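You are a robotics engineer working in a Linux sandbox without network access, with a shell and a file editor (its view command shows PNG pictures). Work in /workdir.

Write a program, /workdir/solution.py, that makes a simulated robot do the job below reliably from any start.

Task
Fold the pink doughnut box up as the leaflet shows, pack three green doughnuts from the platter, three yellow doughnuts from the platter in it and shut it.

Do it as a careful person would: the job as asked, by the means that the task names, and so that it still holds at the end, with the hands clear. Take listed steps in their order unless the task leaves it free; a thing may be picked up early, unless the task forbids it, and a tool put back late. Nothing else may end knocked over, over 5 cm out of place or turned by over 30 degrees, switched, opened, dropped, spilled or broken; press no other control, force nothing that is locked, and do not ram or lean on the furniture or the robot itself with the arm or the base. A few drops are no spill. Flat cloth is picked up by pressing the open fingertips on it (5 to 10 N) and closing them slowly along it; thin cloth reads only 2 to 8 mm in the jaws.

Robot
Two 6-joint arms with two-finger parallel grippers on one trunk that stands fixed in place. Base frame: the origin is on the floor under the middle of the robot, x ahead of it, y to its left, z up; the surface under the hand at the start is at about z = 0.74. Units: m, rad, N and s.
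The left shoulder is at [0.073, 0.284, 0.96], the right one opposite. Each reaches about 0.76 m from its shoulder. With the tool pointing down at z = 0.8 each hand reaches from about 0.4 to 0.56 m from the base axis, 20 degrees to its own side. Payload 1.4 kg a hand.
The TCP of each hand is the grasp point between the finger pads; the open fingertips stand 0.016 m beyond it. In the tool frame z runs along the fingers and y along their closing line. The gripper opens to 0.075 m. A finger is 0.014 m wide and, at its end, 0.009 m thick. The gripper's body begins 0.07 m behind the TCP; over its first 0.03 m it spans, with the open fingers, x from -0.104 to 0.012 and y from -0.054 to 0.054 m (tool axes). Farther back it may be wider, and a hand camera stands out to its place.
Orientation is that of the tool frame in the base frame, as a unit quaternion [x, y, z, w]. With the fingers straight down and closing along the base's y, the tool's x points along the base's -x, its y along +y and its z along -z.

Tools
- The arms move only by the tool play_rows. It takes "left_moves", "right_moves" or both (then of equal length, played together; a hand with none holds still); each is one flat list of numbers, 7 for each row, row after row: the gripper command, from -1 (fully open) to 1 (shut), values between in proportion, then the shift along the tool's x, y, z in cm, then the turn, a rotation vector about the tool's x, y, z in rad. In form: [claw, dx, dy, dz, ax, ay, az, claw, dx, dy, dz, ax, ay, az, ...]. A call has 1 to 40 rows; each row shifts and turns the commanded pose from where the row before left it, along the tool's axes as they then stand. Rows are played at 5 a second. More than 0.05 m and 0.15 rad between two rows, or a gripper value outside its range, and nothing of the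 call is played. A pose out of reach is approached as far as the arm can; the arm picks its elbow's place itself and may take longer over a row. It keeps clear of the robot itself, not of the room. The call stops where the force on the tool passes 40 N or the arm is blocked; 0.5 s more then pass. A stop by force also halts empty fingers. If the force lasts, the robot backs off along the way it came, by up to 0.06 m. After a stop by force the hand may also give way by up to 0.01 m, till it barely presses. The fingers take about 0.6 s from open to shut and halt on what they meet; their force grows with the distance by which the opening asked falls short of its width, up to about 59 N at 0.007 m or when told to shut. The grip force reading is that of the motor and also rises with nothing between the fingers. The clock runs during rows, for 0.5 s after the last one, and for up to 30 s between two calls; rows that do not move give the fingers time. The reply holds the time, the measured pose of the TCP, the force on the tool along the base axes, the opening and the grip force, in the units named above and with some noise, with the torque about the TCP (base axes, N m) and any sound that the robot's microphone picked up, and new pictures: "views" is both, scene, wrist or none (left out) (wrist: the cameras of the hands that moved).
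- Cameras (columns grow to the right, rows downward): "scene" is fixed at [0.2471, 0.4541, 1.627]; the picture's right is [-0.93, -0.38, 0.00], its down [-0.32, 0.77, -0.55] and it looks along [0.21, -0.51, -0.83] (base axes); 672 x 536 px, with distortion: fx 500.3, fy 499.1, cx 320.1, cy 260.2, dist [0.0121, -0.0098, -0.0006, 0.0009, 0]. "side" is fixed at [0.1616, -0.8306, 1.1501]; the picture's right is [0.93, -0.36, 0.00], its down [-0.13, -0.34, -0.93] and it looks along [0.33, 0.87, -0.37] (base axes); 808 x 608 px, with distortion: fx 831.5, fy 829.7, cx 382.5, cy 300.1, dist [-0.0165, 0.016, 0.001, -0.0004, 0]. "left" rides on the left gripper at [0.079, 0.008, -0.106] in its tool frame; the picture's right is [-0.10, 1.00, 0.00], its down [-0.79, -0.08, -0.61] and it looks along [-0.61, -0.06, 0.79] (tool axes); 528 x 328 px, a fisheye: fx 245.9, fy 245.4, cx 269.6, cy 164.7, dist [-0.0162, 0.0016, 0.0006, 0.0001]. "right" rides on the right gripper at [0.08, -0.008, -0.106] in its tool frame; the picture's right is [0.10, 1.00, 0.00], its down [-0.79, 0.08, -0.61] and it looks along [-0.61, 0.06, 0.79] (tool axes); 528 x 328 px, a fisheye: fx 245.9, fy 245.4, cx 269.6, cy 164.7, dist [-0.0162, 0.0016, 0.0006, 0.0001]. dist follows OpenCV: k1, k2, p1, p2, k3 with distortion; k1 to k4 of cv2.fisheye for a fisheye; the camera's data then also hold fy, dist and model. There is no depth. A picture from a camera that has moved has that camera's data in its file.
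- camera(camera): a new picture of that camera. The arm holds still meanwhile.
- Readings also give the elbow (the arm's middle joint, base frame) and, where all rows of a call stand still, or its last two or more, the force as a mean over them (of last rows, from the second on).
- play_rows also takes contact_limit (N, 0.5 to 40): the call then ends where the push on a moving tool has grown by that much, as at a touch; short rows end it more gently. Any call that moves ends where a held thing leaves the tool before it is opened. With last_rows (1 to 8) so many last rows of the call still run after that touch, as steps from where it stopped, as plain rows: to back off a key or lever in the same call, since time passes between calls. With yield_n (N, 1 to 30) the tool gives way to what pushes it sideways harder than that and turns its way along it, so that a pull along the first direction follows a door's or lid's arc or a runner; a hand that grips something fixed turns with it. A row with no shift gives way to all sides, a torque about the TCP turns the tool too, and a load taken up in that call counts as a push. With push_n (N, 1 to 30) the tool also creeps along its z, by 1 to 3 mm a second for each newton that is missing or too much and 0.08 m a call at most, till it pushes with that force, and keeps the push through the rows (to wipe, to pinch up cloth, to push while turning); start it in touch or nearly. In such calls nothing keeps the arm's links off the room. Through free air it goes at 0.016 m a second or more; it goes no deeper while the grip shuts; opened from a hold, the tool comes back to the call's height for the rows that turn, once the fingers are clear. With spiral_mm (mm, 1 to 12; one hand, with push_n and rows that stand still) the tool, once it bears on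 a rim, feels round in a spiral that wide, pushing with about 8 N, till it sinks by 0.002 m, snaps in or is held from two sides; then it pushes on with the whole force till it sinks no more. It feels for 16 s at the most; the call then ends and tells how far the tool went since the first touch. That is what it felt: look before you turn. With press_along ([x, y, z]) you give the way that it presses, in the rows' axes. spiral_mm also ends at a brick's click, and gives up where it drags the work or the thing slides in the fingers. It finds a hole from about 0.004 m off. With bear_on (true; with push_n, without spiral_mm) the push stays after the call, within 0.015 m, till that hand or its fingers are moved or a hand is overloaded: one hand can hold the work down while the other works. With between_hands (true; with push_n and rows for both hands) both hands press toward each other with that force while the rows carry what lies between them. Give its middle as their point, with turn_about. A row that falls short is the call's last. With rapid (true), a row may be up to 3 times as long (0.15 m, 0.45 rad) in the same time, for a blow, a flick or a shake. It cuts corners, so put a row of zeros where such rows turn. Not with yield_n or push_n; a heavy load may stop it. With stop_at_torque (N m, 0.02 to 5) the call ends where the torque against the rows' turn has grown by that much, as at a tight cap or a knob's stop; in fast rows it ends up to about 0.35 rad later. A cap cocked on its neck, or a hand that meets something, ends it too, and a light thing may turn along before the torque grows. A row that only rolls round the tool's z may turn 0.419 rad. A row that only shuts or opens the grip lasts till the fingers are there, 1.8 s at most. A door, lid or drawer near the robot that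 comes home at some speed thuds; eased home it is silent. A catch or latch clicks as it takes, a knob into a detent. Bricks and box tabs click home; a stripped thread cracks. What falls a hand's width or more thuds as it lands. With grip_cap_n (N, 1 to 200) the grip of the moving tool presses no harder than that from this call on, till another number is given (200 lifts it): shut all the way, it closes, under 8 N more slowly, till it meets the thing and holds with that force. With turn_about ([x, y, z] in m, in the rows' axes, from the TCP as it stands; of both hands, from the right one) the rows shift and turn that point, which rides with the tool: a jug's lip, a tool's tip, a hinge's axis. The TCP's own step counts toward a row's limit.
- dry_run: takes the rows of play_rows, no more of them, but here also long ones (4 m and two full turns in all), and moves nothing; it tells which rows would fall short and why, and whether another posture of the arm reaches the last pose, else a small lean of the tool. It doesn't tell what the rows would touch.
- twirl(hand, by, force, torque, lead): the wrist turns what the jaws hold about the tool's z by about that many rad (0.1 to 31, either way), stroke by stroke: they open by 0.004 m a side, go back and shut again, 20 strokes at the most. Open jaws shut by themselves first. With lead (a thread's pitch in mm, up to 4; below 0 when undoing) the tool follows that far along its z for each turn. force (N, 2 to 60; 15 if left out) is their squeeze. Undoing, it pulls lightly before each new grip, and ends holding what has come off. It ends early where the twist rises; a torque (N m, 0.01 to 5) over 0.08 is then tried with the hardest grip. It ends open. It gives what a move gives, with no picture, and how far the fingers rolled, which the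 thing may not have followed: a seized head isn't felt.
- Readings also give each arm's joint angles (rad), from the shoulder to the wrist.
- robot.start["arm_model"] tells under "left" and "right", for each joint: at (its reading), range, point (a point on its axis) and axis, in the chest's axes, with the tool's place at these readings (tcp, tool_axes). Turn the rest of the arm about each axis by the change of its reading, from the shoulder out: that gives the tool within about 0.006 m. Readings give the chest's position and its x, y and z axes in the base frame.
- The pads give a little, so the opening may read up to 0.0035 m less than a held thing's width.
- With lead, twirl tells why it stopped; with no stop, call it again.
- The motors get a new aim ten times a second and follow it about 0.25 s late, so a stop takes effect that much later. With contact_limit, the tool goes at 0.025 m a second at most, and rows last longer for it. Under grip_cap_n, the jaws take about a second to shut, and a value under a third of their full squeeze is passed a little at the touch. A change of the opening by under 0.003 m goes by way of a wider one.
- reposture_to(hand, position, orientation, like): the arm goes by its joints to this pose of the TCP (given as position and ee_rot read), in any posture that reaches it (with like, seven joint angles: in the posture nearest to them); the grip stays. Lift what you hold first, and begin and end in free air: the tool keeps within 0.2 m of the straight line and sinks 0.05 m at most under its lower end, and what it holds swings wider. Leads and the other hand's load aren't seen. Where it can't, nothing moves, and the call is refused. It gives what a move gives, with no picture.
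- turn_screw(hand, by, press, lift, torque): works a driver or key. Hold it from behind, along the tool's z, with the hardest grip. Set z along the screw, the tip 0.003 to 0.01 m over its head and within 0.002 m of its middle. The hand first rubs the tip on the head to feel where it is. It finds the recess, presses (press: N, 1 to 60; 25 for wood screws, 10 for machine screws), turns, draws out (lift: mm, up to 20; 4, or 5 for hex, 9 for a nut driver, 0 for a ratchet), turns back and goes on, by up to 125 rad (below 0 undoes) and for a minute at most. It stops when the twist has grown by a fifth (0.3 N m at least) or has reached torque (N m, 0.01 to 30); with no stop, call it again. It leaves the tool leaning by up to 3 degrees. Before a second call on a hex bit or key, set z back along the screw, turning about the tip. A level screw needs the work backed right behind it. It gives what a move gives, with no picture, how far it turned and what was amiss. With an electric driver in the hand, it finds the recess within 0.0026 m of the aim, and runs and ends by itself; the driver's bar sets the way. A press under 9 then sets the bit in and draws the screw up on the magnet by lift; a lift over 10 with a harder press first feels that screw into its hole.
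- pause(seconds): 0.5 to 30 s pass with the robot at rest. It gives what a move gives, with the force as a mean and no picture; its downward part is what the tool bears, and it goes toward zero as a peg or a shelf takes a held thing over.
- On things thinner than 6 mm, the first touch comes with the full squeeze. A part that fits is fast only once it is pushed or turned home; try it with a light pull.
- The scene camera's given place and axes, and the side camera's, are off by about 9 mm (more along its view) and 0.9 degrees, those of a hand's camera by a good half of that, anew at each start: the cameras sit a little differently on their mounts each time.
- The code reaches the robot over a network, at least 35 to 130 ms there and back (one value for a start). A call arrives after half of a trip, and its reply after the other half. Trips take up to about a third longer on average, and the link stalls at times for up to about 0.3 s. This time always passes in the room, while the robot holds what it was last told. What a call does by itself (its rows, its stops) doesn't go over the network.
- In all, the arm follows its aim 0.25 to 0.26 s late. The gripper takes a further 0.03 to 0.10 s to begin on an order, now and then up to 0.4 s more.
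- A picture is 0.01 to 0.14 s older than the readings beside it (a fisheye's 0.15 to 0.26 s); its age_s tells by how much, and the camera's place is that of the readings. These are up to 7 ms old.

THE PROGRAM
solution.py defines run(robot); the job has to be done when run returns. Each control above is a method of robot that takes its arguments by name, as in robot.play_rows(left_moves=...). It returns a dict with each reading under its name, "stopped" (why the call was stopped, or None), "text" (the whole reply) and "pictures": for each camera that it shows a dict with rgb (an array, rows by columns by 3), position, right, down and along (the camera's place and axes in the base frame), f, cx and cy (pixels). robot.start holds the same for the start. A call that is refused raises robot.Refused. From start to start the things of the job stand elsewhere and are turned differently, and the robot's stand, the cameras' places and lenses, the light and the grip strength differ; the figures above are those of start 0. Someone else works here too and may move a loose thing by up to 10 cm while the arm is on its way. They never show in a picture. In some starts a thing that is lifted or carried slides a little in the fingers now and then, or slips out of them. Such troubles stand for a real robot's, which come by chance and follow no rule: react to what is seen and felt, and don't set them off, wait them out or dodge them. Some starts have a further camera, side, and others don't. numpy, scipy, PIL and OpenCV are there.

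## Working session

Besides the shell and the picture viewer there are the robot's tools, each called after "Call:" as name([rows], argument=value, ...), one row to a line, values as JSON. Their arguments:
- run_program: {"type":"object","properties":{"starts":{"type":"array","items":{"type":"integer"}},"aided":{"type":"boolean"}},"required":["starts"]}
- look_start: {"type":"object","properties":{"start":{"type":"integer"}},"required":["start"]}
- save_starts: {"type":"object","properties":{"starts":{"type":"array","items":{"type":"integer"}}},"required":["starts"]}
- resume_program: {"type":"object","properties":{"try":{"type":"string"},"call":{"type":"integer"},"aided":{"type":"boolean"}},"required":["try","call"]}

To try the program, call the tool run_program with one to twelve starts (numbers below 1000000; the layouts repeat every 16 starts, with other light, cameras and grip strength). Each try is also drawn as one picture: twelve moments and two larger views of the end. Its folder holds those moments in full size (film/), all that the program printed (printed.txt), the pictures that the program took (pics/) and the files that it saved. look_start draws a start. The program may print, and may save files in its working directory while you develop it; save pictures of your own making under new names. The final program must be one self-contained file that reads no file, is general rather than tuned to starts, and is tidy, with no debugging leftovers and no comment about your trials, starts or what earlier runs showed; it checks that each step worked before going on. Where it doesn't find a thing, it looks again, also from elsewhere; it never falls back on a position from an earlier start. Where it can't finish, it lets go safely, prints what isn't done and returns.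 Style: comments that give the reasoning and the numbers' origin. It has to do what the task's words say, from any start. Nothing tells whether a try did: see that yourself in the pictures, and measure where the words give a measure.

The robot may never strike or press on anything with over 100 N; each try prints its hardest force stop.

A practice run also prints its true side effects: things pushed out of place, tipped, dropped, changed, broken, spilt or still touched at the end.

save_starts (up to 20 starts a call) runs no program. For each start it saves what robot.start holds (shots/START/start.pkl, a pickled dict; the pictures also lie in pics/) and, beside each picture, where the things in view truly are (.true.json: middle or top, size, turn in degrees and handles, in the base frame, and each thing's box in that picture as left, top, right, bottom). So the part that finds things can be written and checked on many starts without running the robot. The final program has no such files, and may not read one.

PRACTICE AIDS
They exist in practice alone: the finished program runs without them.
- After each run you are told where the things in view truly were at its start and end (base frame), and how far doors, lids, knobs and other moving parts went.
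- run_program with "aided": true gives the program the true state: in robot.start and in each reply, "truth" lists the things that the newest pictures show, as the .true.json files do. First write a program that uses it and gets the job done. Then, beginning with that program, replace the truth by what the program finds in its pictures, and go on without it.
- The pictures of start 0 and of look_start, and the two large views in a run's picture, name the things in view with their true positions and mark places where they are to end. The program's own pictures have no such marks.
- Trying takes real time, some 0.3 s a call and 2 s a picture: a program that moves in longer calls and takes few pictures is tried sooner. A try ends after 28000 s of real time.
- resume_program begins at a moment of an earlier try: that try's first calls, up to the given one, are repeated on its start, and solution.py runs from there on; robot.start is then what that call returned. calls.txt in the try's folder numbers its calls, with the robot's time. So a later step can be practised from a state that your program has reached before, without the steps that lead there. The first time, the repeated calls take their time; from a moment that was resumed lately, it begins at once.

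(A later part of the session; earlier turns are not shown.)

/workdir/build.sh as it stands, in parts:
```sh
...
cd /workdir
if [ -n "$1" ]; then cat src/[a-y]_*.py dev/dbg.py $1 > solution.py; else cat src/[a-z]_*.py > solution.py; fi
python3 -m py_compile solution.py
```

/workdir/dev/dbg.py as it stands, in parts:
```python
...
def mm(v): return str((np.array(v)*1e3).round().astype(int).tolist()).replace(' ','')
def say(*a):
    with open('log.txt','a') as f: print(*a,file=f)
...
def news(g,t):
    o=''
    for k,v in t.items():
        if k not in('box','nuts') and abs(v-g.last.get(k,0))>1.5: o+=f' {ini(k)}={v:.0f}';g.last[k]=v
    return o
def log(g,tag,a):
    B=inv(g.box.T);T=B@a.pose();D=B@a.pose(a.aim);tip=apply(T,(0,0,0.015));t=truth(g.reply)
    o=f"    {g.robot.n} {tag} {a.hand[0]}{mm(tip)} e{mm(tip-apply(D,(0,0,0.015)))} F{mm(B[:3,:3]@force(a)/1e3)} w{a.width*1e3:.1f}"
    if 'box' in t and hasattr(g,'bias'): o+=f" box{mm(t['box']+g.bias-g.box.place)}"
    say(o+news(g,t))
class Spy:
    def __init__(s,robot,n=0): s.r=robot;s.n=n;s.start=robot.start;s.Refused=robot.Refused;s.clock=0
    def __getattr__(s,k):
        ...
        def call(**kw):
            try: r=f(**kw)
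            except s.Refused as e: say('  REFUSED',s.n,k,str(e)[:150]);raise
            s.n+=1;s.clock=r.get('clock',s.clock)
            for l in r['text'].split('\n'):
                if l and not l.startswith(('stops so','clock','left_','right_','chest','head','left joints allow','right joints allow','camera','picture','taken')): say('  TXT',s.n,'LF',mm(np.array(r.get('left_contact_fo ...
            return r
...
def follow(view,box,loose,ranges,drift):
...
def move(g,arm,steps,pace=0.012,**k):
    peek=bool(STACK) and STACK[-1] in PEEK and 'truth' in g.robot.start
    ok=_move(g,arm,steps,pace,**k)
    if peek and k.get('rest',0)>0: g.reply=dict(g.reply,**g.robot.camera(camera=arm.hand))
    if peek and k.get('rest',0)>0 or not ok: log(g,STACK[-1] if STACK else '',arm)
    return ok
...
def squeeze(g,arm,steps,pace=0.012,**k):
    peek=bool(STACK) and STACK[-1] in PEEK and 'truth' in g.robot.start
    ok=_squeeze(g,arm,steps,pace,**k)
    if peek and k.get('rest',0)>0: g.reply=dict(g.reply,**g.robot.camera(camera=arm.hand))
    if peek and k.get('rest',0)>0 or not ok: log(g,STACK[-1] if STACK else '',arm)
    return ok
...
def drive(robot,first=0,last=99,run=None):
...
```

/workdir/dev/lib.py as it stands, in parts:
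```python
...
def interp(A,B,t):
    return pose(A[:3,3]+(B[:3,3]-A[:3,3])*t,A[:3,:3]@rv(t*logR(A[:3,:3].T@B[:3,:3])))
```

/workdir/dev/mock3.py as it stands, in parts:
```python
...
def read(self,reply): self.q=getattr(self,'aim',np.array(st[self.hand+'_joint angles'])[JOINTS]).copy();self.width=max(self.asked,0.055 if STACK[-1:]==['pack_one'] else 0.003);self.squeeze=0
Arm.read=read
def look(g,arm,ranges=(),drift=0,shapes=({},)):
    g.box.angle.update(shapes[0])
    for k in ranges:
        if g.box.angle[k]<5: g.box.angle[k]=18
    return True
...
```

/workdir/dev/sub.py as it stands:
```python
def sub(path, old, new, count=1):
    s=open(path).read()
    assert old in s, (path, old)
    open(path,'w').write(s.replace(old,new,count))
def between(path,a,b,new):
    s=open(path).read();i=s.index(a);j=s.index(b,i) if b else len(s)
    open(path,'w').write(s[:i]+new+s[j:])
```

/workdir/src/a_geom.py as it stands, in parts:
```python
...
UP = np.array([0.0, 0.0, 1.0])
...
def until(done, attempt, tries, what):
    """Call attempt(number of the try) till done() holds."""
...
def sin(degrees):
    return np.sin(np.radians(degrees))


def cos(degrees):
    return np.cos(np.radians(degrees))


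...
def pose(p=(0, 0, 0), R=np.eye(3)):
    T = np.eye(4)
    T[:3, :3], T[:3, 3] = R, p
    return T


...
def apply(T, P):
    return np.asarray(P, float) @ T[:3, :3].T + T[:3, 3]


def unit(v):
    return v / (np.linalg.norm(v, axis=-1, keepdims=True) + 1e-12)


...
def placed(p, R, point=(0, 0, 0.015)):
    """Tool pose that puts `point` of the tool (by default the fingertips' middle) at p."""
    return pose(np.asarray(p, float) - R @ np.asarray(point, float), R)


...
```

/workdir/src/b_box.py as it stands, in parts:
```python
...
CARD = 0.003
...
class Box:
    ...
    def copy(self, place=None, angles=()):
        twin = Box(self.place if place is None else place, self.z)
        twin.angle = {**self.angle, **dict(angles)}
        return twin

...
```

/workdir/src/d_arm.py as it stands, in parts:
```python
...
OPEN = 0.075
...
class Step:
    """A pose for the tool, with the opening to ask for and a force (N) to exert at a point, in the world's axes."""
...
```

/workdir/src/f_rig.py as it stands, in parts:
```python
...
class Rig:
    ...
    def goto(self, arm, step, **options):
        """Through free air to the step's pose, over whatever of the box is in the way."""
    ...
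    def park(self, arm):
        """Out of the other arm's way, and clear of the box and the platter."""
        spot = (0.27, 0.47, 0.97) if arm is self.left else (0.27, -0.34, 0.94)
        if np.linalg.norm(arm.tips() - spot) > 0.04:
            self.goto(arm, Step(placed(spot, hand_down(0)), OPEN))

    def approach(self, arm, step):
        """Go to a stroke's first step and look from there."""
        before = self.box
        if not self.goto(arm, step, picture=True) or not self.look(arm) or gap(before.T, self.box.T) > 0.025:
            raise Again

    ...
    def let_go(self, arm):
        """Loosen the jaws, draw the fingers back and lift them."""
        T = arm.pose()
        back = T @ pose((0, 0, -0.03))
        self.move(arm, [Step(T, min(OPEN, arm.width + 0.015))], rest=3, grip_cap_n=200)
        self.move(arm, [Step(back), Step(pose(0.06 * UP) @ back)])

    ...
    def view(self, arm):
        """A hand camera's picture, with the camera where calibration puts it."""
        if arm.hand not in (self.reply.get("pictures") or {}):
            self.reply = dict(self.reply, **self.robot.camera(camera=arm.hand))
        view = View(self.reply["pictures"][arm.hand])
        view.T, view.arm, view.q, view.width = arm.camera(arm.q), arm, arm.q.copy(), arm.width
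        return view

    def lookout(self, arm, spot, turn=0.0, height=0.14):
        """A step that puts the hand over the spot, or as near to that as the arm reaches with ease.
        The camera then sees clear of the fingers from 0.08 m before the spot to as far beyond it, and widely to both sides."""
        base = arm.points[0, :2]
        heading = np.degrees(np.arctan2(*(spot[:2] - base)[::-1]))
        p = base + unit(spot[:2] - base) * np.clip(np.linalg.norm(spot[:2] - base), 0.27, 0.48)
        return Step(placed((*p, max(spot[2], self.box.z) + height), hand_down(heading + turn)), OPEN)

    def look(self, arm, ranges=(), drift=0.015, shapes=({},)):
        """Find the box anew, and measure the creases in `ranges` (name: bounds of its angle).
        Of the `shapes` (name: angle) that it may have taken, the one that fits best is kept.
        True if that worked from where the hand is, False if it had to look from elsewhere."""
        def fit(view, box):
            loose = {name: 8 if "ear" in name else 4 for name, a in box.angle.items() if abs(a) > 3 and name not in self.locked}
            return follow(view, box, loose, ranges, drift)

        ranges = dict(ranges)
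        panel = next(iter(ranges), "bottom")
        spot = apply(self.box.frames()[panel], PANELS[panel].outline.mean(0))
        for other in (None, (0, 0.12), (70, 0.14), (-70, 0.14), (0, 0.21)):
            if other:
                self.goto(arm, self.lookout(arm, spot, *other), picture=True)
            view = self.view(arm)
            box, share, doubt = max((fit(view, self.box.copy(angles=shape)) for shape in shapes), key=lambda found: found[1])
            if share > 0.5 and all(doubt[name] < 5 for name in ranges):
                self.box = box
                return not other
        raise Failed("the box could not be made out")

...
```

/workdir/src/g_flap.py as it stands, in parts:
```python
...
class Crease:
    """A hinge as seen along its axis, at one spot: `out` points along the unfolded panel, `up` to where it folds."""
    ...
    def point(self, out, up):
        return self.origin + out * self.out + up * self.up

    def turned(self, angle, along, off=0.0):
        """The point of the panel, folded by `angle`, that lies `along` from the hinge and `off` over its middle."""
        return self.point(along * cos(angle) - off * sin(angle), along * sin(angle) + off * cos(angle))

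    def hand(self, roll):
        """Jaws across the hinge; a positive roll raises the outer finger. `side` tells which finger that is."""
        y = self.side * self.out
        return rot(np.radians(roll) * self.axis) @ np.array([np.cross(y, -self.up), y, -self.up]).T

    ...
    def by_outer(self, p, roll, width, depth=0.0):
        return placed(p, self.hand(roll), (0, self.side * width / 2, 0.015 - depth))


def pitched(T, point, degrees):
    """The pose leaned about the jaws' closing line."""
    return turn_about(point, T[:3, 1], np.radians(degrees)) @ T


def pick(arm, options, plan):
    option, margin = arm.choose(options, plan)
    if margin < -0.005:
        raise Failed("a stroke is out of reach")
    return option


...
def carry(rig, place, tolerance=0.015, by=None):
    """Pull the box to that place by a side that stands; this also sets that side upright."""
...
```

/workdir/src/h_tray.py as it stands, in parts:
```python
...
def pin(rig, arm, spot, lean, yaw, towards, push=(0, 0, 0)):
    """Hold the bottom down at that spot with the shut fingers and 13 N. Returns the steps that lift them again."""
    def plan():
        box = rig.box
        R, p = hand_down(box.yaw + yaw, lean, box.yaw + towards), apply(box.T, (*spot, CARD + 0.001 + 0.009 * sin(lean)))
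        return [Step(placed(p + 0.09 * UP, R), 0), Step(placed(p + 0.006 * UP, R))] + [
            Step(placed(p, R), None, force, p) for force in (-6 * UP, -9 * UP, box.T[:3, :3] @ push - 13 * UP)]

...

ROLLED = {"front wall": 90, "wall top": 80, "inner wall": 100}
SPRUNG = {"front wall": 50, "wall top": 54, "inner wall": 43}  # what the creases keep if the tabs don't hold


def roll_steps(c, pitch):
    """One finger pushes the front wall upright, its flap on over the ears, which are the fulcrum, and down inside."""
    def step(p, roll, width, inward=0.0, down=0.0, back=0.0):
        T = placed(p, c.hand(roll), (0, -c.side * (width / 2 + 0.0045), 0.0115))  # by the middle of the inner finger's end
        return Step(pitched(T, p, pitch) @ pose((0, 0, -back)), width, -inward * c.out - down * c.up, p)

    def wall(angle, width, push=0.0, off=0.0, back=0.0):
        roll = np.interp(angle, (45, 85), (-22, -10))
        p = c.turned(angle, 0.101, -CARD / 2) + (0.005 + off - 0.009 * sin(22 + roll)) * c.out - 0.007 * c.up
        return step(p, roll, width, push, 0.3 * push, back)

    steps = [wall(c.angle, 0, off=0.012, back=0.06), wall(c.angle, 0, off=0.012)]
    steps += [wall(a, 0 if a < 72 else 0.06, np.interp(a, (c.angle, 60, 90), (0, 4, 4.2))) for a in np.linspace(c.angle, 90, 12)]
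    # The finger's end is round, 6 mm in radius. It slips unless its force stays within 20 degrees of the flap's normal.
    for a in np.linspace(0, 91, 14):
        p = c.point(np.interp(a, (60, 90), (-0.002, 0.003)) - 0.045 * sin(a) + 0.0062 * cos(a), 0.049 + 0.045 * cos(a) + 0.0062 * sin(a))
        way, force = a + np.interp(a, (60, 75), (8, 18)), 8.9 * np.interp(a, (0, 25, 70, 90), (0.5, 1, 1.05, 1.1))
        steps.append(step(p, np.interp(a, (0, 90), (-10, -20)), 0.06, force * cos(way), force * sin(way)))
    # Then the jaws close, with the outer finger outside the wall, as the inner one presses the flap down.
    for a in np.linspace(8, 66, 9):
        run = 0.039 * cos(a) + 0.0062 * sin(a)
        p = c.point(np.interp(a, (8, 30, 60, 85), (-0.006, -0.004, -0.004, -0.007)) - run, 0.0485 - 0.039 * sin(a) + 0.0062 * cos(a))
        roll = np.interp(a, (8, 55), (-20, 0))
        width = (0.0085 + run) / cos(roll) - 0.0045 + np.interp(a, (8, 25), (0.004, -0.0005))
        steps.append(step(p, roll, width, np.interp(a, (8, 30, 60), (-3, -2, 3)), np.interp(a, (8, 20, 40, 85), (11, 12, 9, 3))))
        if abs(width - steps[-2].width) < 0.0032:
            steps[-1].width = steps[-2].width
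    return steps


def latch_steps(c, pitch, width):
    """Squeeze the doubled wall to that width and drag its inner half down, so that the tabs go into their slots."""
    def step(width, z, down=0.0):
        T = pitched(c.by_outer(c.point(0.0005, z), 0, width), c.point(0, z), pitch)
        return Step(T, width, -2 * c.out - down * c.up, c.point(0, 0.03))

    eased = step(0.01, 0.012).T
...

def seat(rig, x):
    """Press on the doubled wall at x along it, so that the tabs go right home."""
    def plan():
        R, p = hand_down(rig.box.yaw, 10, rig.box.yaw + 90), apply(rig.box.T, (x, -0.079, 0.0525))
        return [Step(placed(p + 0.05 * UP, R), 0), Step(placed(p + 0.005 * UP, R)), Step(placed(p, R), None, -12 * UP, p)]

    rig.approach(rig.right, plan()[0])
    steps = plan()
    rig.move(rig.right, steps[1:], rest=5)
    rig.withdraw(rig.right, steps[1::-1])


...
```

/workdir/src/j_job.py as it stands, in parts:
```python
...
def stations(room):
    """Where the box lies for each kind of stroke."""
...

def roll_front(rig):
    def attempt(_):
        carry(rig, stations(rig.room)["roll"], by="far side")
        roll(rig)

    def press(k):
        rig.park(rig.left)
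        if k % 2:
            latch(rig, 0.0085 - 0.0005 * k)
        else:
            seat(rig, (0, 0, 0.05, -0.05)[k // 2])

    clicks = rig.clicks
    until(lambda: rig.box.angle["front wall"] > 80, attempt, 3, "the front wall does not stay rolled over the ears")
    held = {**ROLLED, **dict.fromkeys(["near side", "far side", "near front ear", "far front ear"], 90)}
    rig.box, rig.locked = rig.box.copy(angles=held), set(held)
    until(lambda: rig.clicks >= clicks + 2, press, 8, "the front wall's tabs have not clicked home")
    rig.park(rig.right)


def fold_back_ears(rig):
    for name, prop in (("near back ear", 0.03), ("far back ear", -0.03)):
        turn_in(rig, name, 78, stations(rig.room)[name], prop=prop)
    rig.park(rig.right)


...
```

```bash
cd /workdir; for s in 96 104 109 111; do echo == $s; sed -n '/DONE 3/,$p' runs/082_start$s/log.txt | cut -c1-230 ; done; for s in 97 99; do echo == $s; sed -n '/DONE 3/,/DONE 4/p' runs/082_start$s/log.txt | cut -c1-150 ; done
```

```text
== 96
DONE 3 lift_front call 116 t527 cpu101
    look 117 0.91 off[8,5,-7]
    look 120 0.85 off[5,5,-9]
  116 carry  at[371,190,-2] fs=85 fs=89
    look 124 0.79 off[1,6,-2]
    look 136 0.74 off[6,7,0] fw31/52 wt81/55 iw101/63 dfw=4
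    look 136 0.66 iw45/63 dfw=3
    look 136 0.78 off[5,4,2] fw90/52 wt0/55 iw0/63
  120 roll  at[372,184,10] iw=63 wt=55 fw=52 nfe=86 ffe=87
    look 138 0.56 off[-1,7,13]
  137 seat  at[366,187,20]
FAILED 4 rolling the front wall over the ears Failed('a stroke is out of reach') 
== 104
DONE 3 lift_front call 60 t276 cpu53
    look 64 0.81 fw32/22
  60 carry  at[318,225,1] fs=84 fs=89 fw=22
  TXT 73 LF [1,0,0] stopped in row 8 (right hand): the held thing left the tool; the 
  TXT 74 LF [0,0,0] stopped in row 1 (right hand): the held thing left the tool; the 
  TXT 77 LF [0,1,0] right hand out of reach, approached as far as the arm can: row 5 (row 5: the arm would meet the other arm; short by 0.008 m and 0.017 rad)
    77 roll r[-3,-72,8] e[0,0,0] F[0,0,0] w10.0 box[0,3,-21] fw=90 iw=109 wt=70 nfe=90 ffe=90
    look 83 0.90 off[2,-6,21] fw94/90 wt81/70 iw100/109
    look 83 0.68 fw84/90 wt45/70 iw43/109
    look 83 0.94 fw101/90 wt0/70 iw0/109 ffe83/90
  64 roll  at[310,210,-12]
  84 seat  at[306,216,-11]
    91 latch r[3,-65,26] e[3,13,2] F[0,0,-1] w9.3 box[3,10,-7]
    93 latch r[3,-64,27] e[3,14,18] F[-1,-3,23] w9.2 box[3,10,-7]
  87 latch  at[306,216,-7]
  94 seat  at[310,226,-9]
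    look 98 0.85 off[0,2,27]
    101 latch r[3,-67,33] e[3,12,8] F[1,1,-1] w8.8 box[2,9,-9]
    103 latch r[3,-65,32] e[3,14,22] F[0,-2,23] w8.7 box[3,9,-9] bw=-2
  97 latch  at[308,227,-4]
  104 seat  at[309,230,-13]
    111 latch r[0,-73,26] e[0,8,1] F[2,2,-1] w9.2 box[0,1,-21]
    113 latch r[1,-71,27] e[1,9,18] F[0,-1,22] w9.1 box[1,2,-21]
  107 latch  at[309,230,-11] bw=-0
    look 115 0.81 off[-2,6,20]
  114 seat  Again at[318,264,6] iw=64 wt=53 nfe=86 fw=52 ffe=87
FAILED 4 rolling the front wall over the ears Failed('a stroke is out of reach') 
== 109
DONE 3 lift_front call 60 t274 cpu54
  60 carry  at[370,192,-3] fs=84 fs=89 fw=24
    look 79 0.80 fw32/52 wt81/54 iw102/63 dfw=4
    look 79 0.79 wt61/54 iw47/63 dfw=2
    look 79 0.79 fw89/52 wt0/54 iw0/63
  64 roll  at[371,187,-13] iw=63 wt=54 fw=52 nfe=86 ffe=87
    look 80 0.89 fw37/52 wt86/54 iw103/63 OVERRIDE
    look 83 0.75 fw33/52
  79 carry  at[370,189,-1]
    look 84 0.97 fw35/52
    look 86 0.86 off[-3,8,11]
  TXT 93 LF [1,0,1] stopped in row 6 (right hand): the held thing left the tool; the 
  TXT 96 LF [-1,3,15] right hand out of reach, approached as far as the arm can: row 5 (row 5: the arm would meet the other arm; short by 0.005 m and 0.017 rad)
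    96 roll r[-19,-132,5] e[0,0,0] F[0,0,0] w9.5 box[4,-9,-11] iw=50 wt=62 fw=-0 nfe=83 ffe=82
  TXT 98 LF [0,0,0] stopped in row 5 (right hand): the held thing left the tool; the 
    98 roll l[1,42,13] e[0,0,0] F[0,0,0] w0.2 box[14,38,24] iw=43 wt=44 fw=26 ns=86 fs=85
    look 102 0.79 off[-1,-34,-4] fw93/26 wt80/44 iw100/43 ffe88/82 ns93/86 OVERRIDE
    look 102 0.76 fw48/26 wt56/44 dfw=3
    look 102 0.76 fw49/26 wt56/44 iw64/43 dfw=3
  83 roll  at[379,236,26]
    look 104 0.66 off[-4,-10,-2]
  103 seat  at[375,226,24]
FAILED 4 rolling the front wall over the ears Failed('a stroke is out of reach') 
== 111
DONE 3 lift_front call 80 t367 cpu68
  80 carry  at[368,190,3] fs=84 fs=89
  TXT 93 LF [0,1,0] stopped in row 8 (right hand): the held thing left the tool; the 
  TXT 94 LF [0,1,0] stopped in row 1 (right hand): the held thing left the tool; the 
  TXT 95 LF [-1,0,0] stopped in row 3 (right hand): the held thing left the tool; the 
  TXT 97 LF [0,0,1] stopped in row 9 (right hand): the held thing left the tool; the 
  TXT 99 LF [0,0,-1] right hand out of reach, approached as far as the arm can: row 5 (row 5: the arm would meet the other arm; short by 0.005 m and 0.0 rad)
    99 roll r[-2,-68,15] e[0,0,0] F[0,0,0] w10.1 box[3,10,0] iw=108 fw=90 wt=70 nfe=90 ffe=90
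  TXT 100 LF [0,0,-1] stopped in row 2 (right hand): the force on the tool passed its l
    100 roll r[-2,-72,6] e[0,0,0] F[0,0,0] w25.9 box[3,10,0]
    look 107 0.87 off[-1,-7,14] fw93/90 wt81/70 iw100/108
    look 107 0.82 off[-2,-7,12] fw93/90 wt55/70 iw43/108
    look 107 0.54 off[-1,-7,14] wt0/70 iw0/108 dfw=8
  84 roll  at[366,195,20]
  108 seat  at[366,205,16]
FAILED 4 rolling the front wall over the ears Failed('a stroke is out of reach') 
== 97
DONE 3 lift_front call 76 t343 cpu66
  76 carry  at[367,191,-5] fs=82 fs=89 ffe=81 fw=23
    look 83 0.84 nbe-6/-14
  TXT 90 LF [0,0,0] stopped in row 9 (right hand): the held thing left the tool; the 
  TXT 93 LF [-2,2,9] heard: click, click
    look 99 0.92 fw93/90 ffe84/90
  80 roll  at[366,178,-4] wt=81 iw=98 fw=90 nfe=90 ffe=90 ns=90
DONE 4 roll_front call 99 t415 cpu77
== 99
DONE 3 lift_front call 76 t328 cpu68
    look 77 0.82 off[9,2,2]
  76 carry  at[367,193,-13] fs=83 fs=88 fw=21
  TXT 91 LF [-1,3,15] right hand out of reach, approached as far as the arm can: row 6 (row 6: the arm would meet the other arm; short by 0.01 m and 0
  TXT 91 LF [-1,3,15] heard: click, click
    91 roll r[-7,-81,1] e[0,0,0] F[0,0,0] w9.6 box[2,-8,-1] fw=90 iw=101 wt=80 nfe=90 ffe=90
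  TXT 93 LF [0,0,-1] left hand out of reach, approached as far as the arm can: row 10 (row 10: the arm would meet the other arm; short by 0.005 m and 
    93 roll l[5,38,74] e[0,0,0] F[0,0,0] w0.0 box[2,-11,-1]
    look 97 0.82 ffe81/90
  80 roll  at[367,183,-25]
DONE 4 roll_front call 97 t394 cpu79
```

```bash
cd /workdir && python3 - <<'EOF'
import sys;sys.path.insert(0,'dev')
from sub import *
f='src/f_rig.py'
between(f,'    def look(self, arm, ranges','        panel = next(iter(ranges)','''    def look(self, arm, ranges=(), drift=0.015):
        """Find the box anew, and measure the creases in `ranges` (name: bounds of its angle).
        True if that worked from where the hand is, False if it had to look from elsewhere."""
        ranges = dict(ranges)
        loose = {name: 8 if "ear" in name else 4 for name, a in self.box.angle.items() if abs(a) > 3 and name not in self.locked}
''')
between(f,'            view = self.view(arm)\n            box, share','            if share > 0.5','''            box, share, doubt = follow(self.view(arm), self.box, loose, ranges, drift)
''')
h='src/h_tray.py'
sub(h,"return [Step(placed(p + 0.09 * UP, R), 0), Step(placed(p + 0.006 * UP, R))] + [","return [Step(placed(p - 0.11 * R[:, 2], R), 0), Step(placed(p + 0.006 * UP, R))] + [")
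between(h,'ROLLED = {','def seat(rig, x)','''ROLLED = {"front wall": 90, "wall top": 80, "inner wall": 100}
SPRUNG = {"front wall": 52, "wall top": 54, "inner wall": 60}  # what the creases keep if the tabs don't hold


def inner_end(c, pitch, p, roll, width, inward=0.0, down=0.0, back=0.0):
    """The middle of the inner finger's end is at p and pushes so."""
    T = placed(p, c.hand(roll), (0, -c.side * (width / 2 + 0.0045), 0.0115))
    return Step(pitched(T, p, pitch) @ pose((0, 0, -back)), width, -inward * c.out - down * c.up, p)


def over_steps(c, pitch):
    """One finger pushes the front wall upright, and its flap on over the ears, which are the fulcrum."""
    def wall(angle, width, push=0.0, off=0.0, back=0.0):
        roll = np.interp(angle, (45, 85), (-22, -10))
        p = c.turned(angle, 0.101, -CARD / 2) + (0.005 + off - 0.009 * sin(22 + roll)) * c.out - 0.007 * c.up
        return inner_end(c, pitch, p, roll, width, push, 0.3 * push, back)

    up = [wall(c.angle, 0, off=0.012, back=0.06), wall(c.angle, 0, off=0.012)]
    up += [wall(a, 0 if a < 72 else 0.06, np.interp(a, (c.angle, 60, 90), (0, 4, 4.2))) for a in np.linspace(c.angle, 90, 12)]
    # The finger's end is round, 6 mm in radius. It slips unless its force stays within 20 degrees of the flap's normal.
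    over = []
    for a in np.linspace(0, 91, 14):
        p = c.point(np.interp(a, (60, 90), (-0.002, 0.003)) - 0.045 * sin(a) + 0.0062 * cos(a), 0.049 + 0.045 * cos(a) + 0.0062 * sin(a))
        way, force = a + np.interp(a, (60, 75), (8, 18)), 8.9 * np.interp(a, (0, 25, 70, 90), (0.5, 1, 1.05, 1.1))
        over.append(inner_end(c, pitch, p, np.interp(a, (0, 90), (-10, -20)), 0.06, force * cos(way), force * sin(way)))
    return [up, over[:7], over[7:11], over[11:]]


def again_steps(c, pitch):
    """The outer finger pushes a wall that has sprung back upright again, while the inner one passes over its flap."""
    def wall(angle, width, push=0.0, off=0.0, back=0.0):
        p = c.turned(angle, 0.038, -CARD / 2 - off)
        T = pitched(c.by_outer(p, np.interp(angle, (50, 90), (-38, -25)), width), p, pitch) @ pose((0, 0, -back))
        return Step(T, width, push * unit(c.turned(angle, 0.038) - p), p)

    return [[wall(50, OPEN, off=0.01, back=0.06), wall(50, OPEN, off=0.01)]
            + [wall(a, OPEN, (a - 50) / 6) for a in range(50, 91, 5)] + [wall(90, 0.05, 4)]]


def down_steps(c, pitch):
    """The jaws close, with the outer finger outside the wall, as the inner one presses the flap down."""
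    steps = []
    for a in np.linspace(8, 66, 9):
        run = 0.039 * cos(a) + 0.0062 * sin(a)
        p = c.point(np.interp(a, (8, 30, 60, 85), (-0.006, -0.004, -0.004, -0.007)) - run, 0.0485 - 0.039 * sin(a) + 0.0062 * cos(a))
        roll = np.interp(a, (8, 55), (-20, 0))
        width = (0.0085 + run) / cos(roll) - 0.0045 + np.interp(a, (8, 25), (0.004, -0.0005))
        steps.append(inner_end(c, pitch, p, roll, width, np.interp(a, (8, 30, 60), (-3, -2, 3)), np.interp(a, (8, 20, 40, 85), (11, 12, 9, 3))))
        if len(steps) > 1 and abs(width - steps[-2].width) < 0.0032:
            steps[-1].width = steps[-2].width
    return [steps[:2], steps[2:], [astride(c, pitch, 0.024, 0.01, inwards=0.008), astride(c, pitch, 0.011, 0.008)]]


def astride(c, pitch, width, z, down=0.0, inwards=0.0):
    """The jaws on both sides of the doubled wall, with the tips at the height z."""
    p = c.point(-0.0035 - inwards, z)
    return Step(pitched(placed(p, c.hand(0)), p, pitch), width, -down * c.up, p)


def latch(rig, c, pitch, clicks):
    """The tabs now stand on the bottom, and drop into their slots only where the doubled wall is 9.5 to 10.5 mm thick:
    try such widths low down, then drag the inner half down with a light grip."""
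    arm = rig.right
    for width in (0.0094, 0.009, 0.0086, 0.0082, 0.0078, 0.0074):
        if rig.clicks < clicks:
            rig.squeeze(arm, [astride(c, pitch, 0.014, 0.007), astride(c, pitch, width, 0.007)], rest=5)
    if rig.clicks < clicks:
        rig.squeeze(arm, [astride(c, pitch, 0.016, 0.007), astride(c, pitch, 0.016, 0.023), astride(c, pitch, 0.009, 0.023)], rest=3)
        rig.squeeze(arm, [astride(c, pitch, 0.009, z, down) for z, down in ((0.023, 10), (0.016, 16), (0.008, 18))], rest=4)
    if not rig.squeeze(arm, [astride(c, pitch, None, 0.012), astride(c, pitch, 0.03, 0.012), astride(c, pitch, 0.03, 0.12)], pace=0.02):
        rig.let_go(arm)


def roll(rig, clicks):
    """Roll the front wall over the ears; `clicks` will have been heard once its tabs are home."""
    arm = rig.right
    first = again_steps if rig.box.angle["wall top"] > 30 else over_steps

    def plan(side, pitch):
        c = Crease(rig.box, "front wall", 0, side)
        return first(c, pitch) + down_steps(c, pitch)

    side, pitch = pick(arm, [(side, pitch) for side in (1, -1) for pitch in (0, 10, -10)], lambda option: sum(plan(*option), [])[1::6])
    free = pin(rig, rig.left, (0, 0.05), 35, -90, -90, push=(0, -3, 0))
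    try:
        rig.approach(arm, plan(side, pitch)[0][0])
        # The pauses between the parts let the arm, which trails its rows, and the creases catch up.
        parts = plan(side, pitch)
        while parts and rig.squeeze(arm, parts[0], rest=1):
            parts.pop(0)
    finally:
        rig.move(rig.left, free)
    if len(parts) < 2:
        latch(rig, Crease(rig.box, "front wall", 0, side), pitch, clicks)
    else:
        rig.let_go(arm)
    rig.park(arm)
    if len(parts) < 6:
        rig.box.angle.update(ROLLED)
    rig.goto(rig.left, rig.lookout(rig.left, apply(rig.box.T, (0, -0.06, 0))), picture=True)
    rig.look(rig.left, {"front wall": (20, 92)})
    if len(parts) < 6 and rig.box.angle["front wall"] < 80:
        rig.box.angle.update(SPRUNG)


''')
between('src/j_job.py','def roll_front(rig)','def fold_back_ears','''def roll_front(rig):
    def attempt(k):
        carry(rig, stations(rig.room)["roll"], by=None if rig.box.angle["wall top"] else "far side")
        roll(rig, clicks)
        if rig.clicks < clicks and rig.box.angle["front wall"] > 80:
            rig.park(rig.left)
            until(lambda: rig.clicks >= clicks or pressed, lambda _: pressed.append(seat(rig, 0)), 3, "the front wall could not be pressed")
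            pressed.clear()
            rig.park(rig.right)

    clicks, pressed = rig.clicks + 2, []
    until(lambda: rig.clicks >= clicks, attempt, 5, "the front wall's tabs have not clicked home")
    held = {**ROLLED, **dict.fromkeys(["near side", "far side", "near front ear", "far front ear"], 90)}
    rig.box, rig.locked = rig.box.copy(angles=held), set(held)


''')
d='dev/dbg.py'
sub(d,"    say(o+news(g,t))\nclass","    if tag=='latch' and 'wall top' in t: o+=f\" ask{a.asked*1e3:.1f} sq{g.reply[a.hand+'_grasp_force']:.0f} {t.get('front wall',0):.1f}/{t['wall top']:.1f}/{t.get('inner wall',0):.1f}\";news(g,t)\n    say(o+news(g,t))\nclass")
sub(d,"'LF',mm(np.array(r.get('left_contact_force',0))/1e3),","")
s=open('dev/mock3.py').read()
s=s.replace("def look(g,arm,ranges=(),drift=0,shapes=({},)):\n    g.box.angle.update(shapes[0])\n","def look(g,arm,ranges=(),drift=0):\n")
open('dev/mock3.py','w').write(s)
EOF
cat > exp/y.py <<'EOF'
PEEK={'latch'}
_latch=latch
def run(robot):
    drive(robot,last=4)
EOF
./build.sh exp/y.py && python3 dev/mock3.py 14 && tail -5 /tmp/mock_start14/log.txt
```

```text
ALL DONE
  TXT 76 heard: click, click
  TXT 77 heard: click, click
  TXT 78 heard: click, click
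  75 seat  at[370,190,0]
DONE 4 roll_front call 79 t256 cpu13
```

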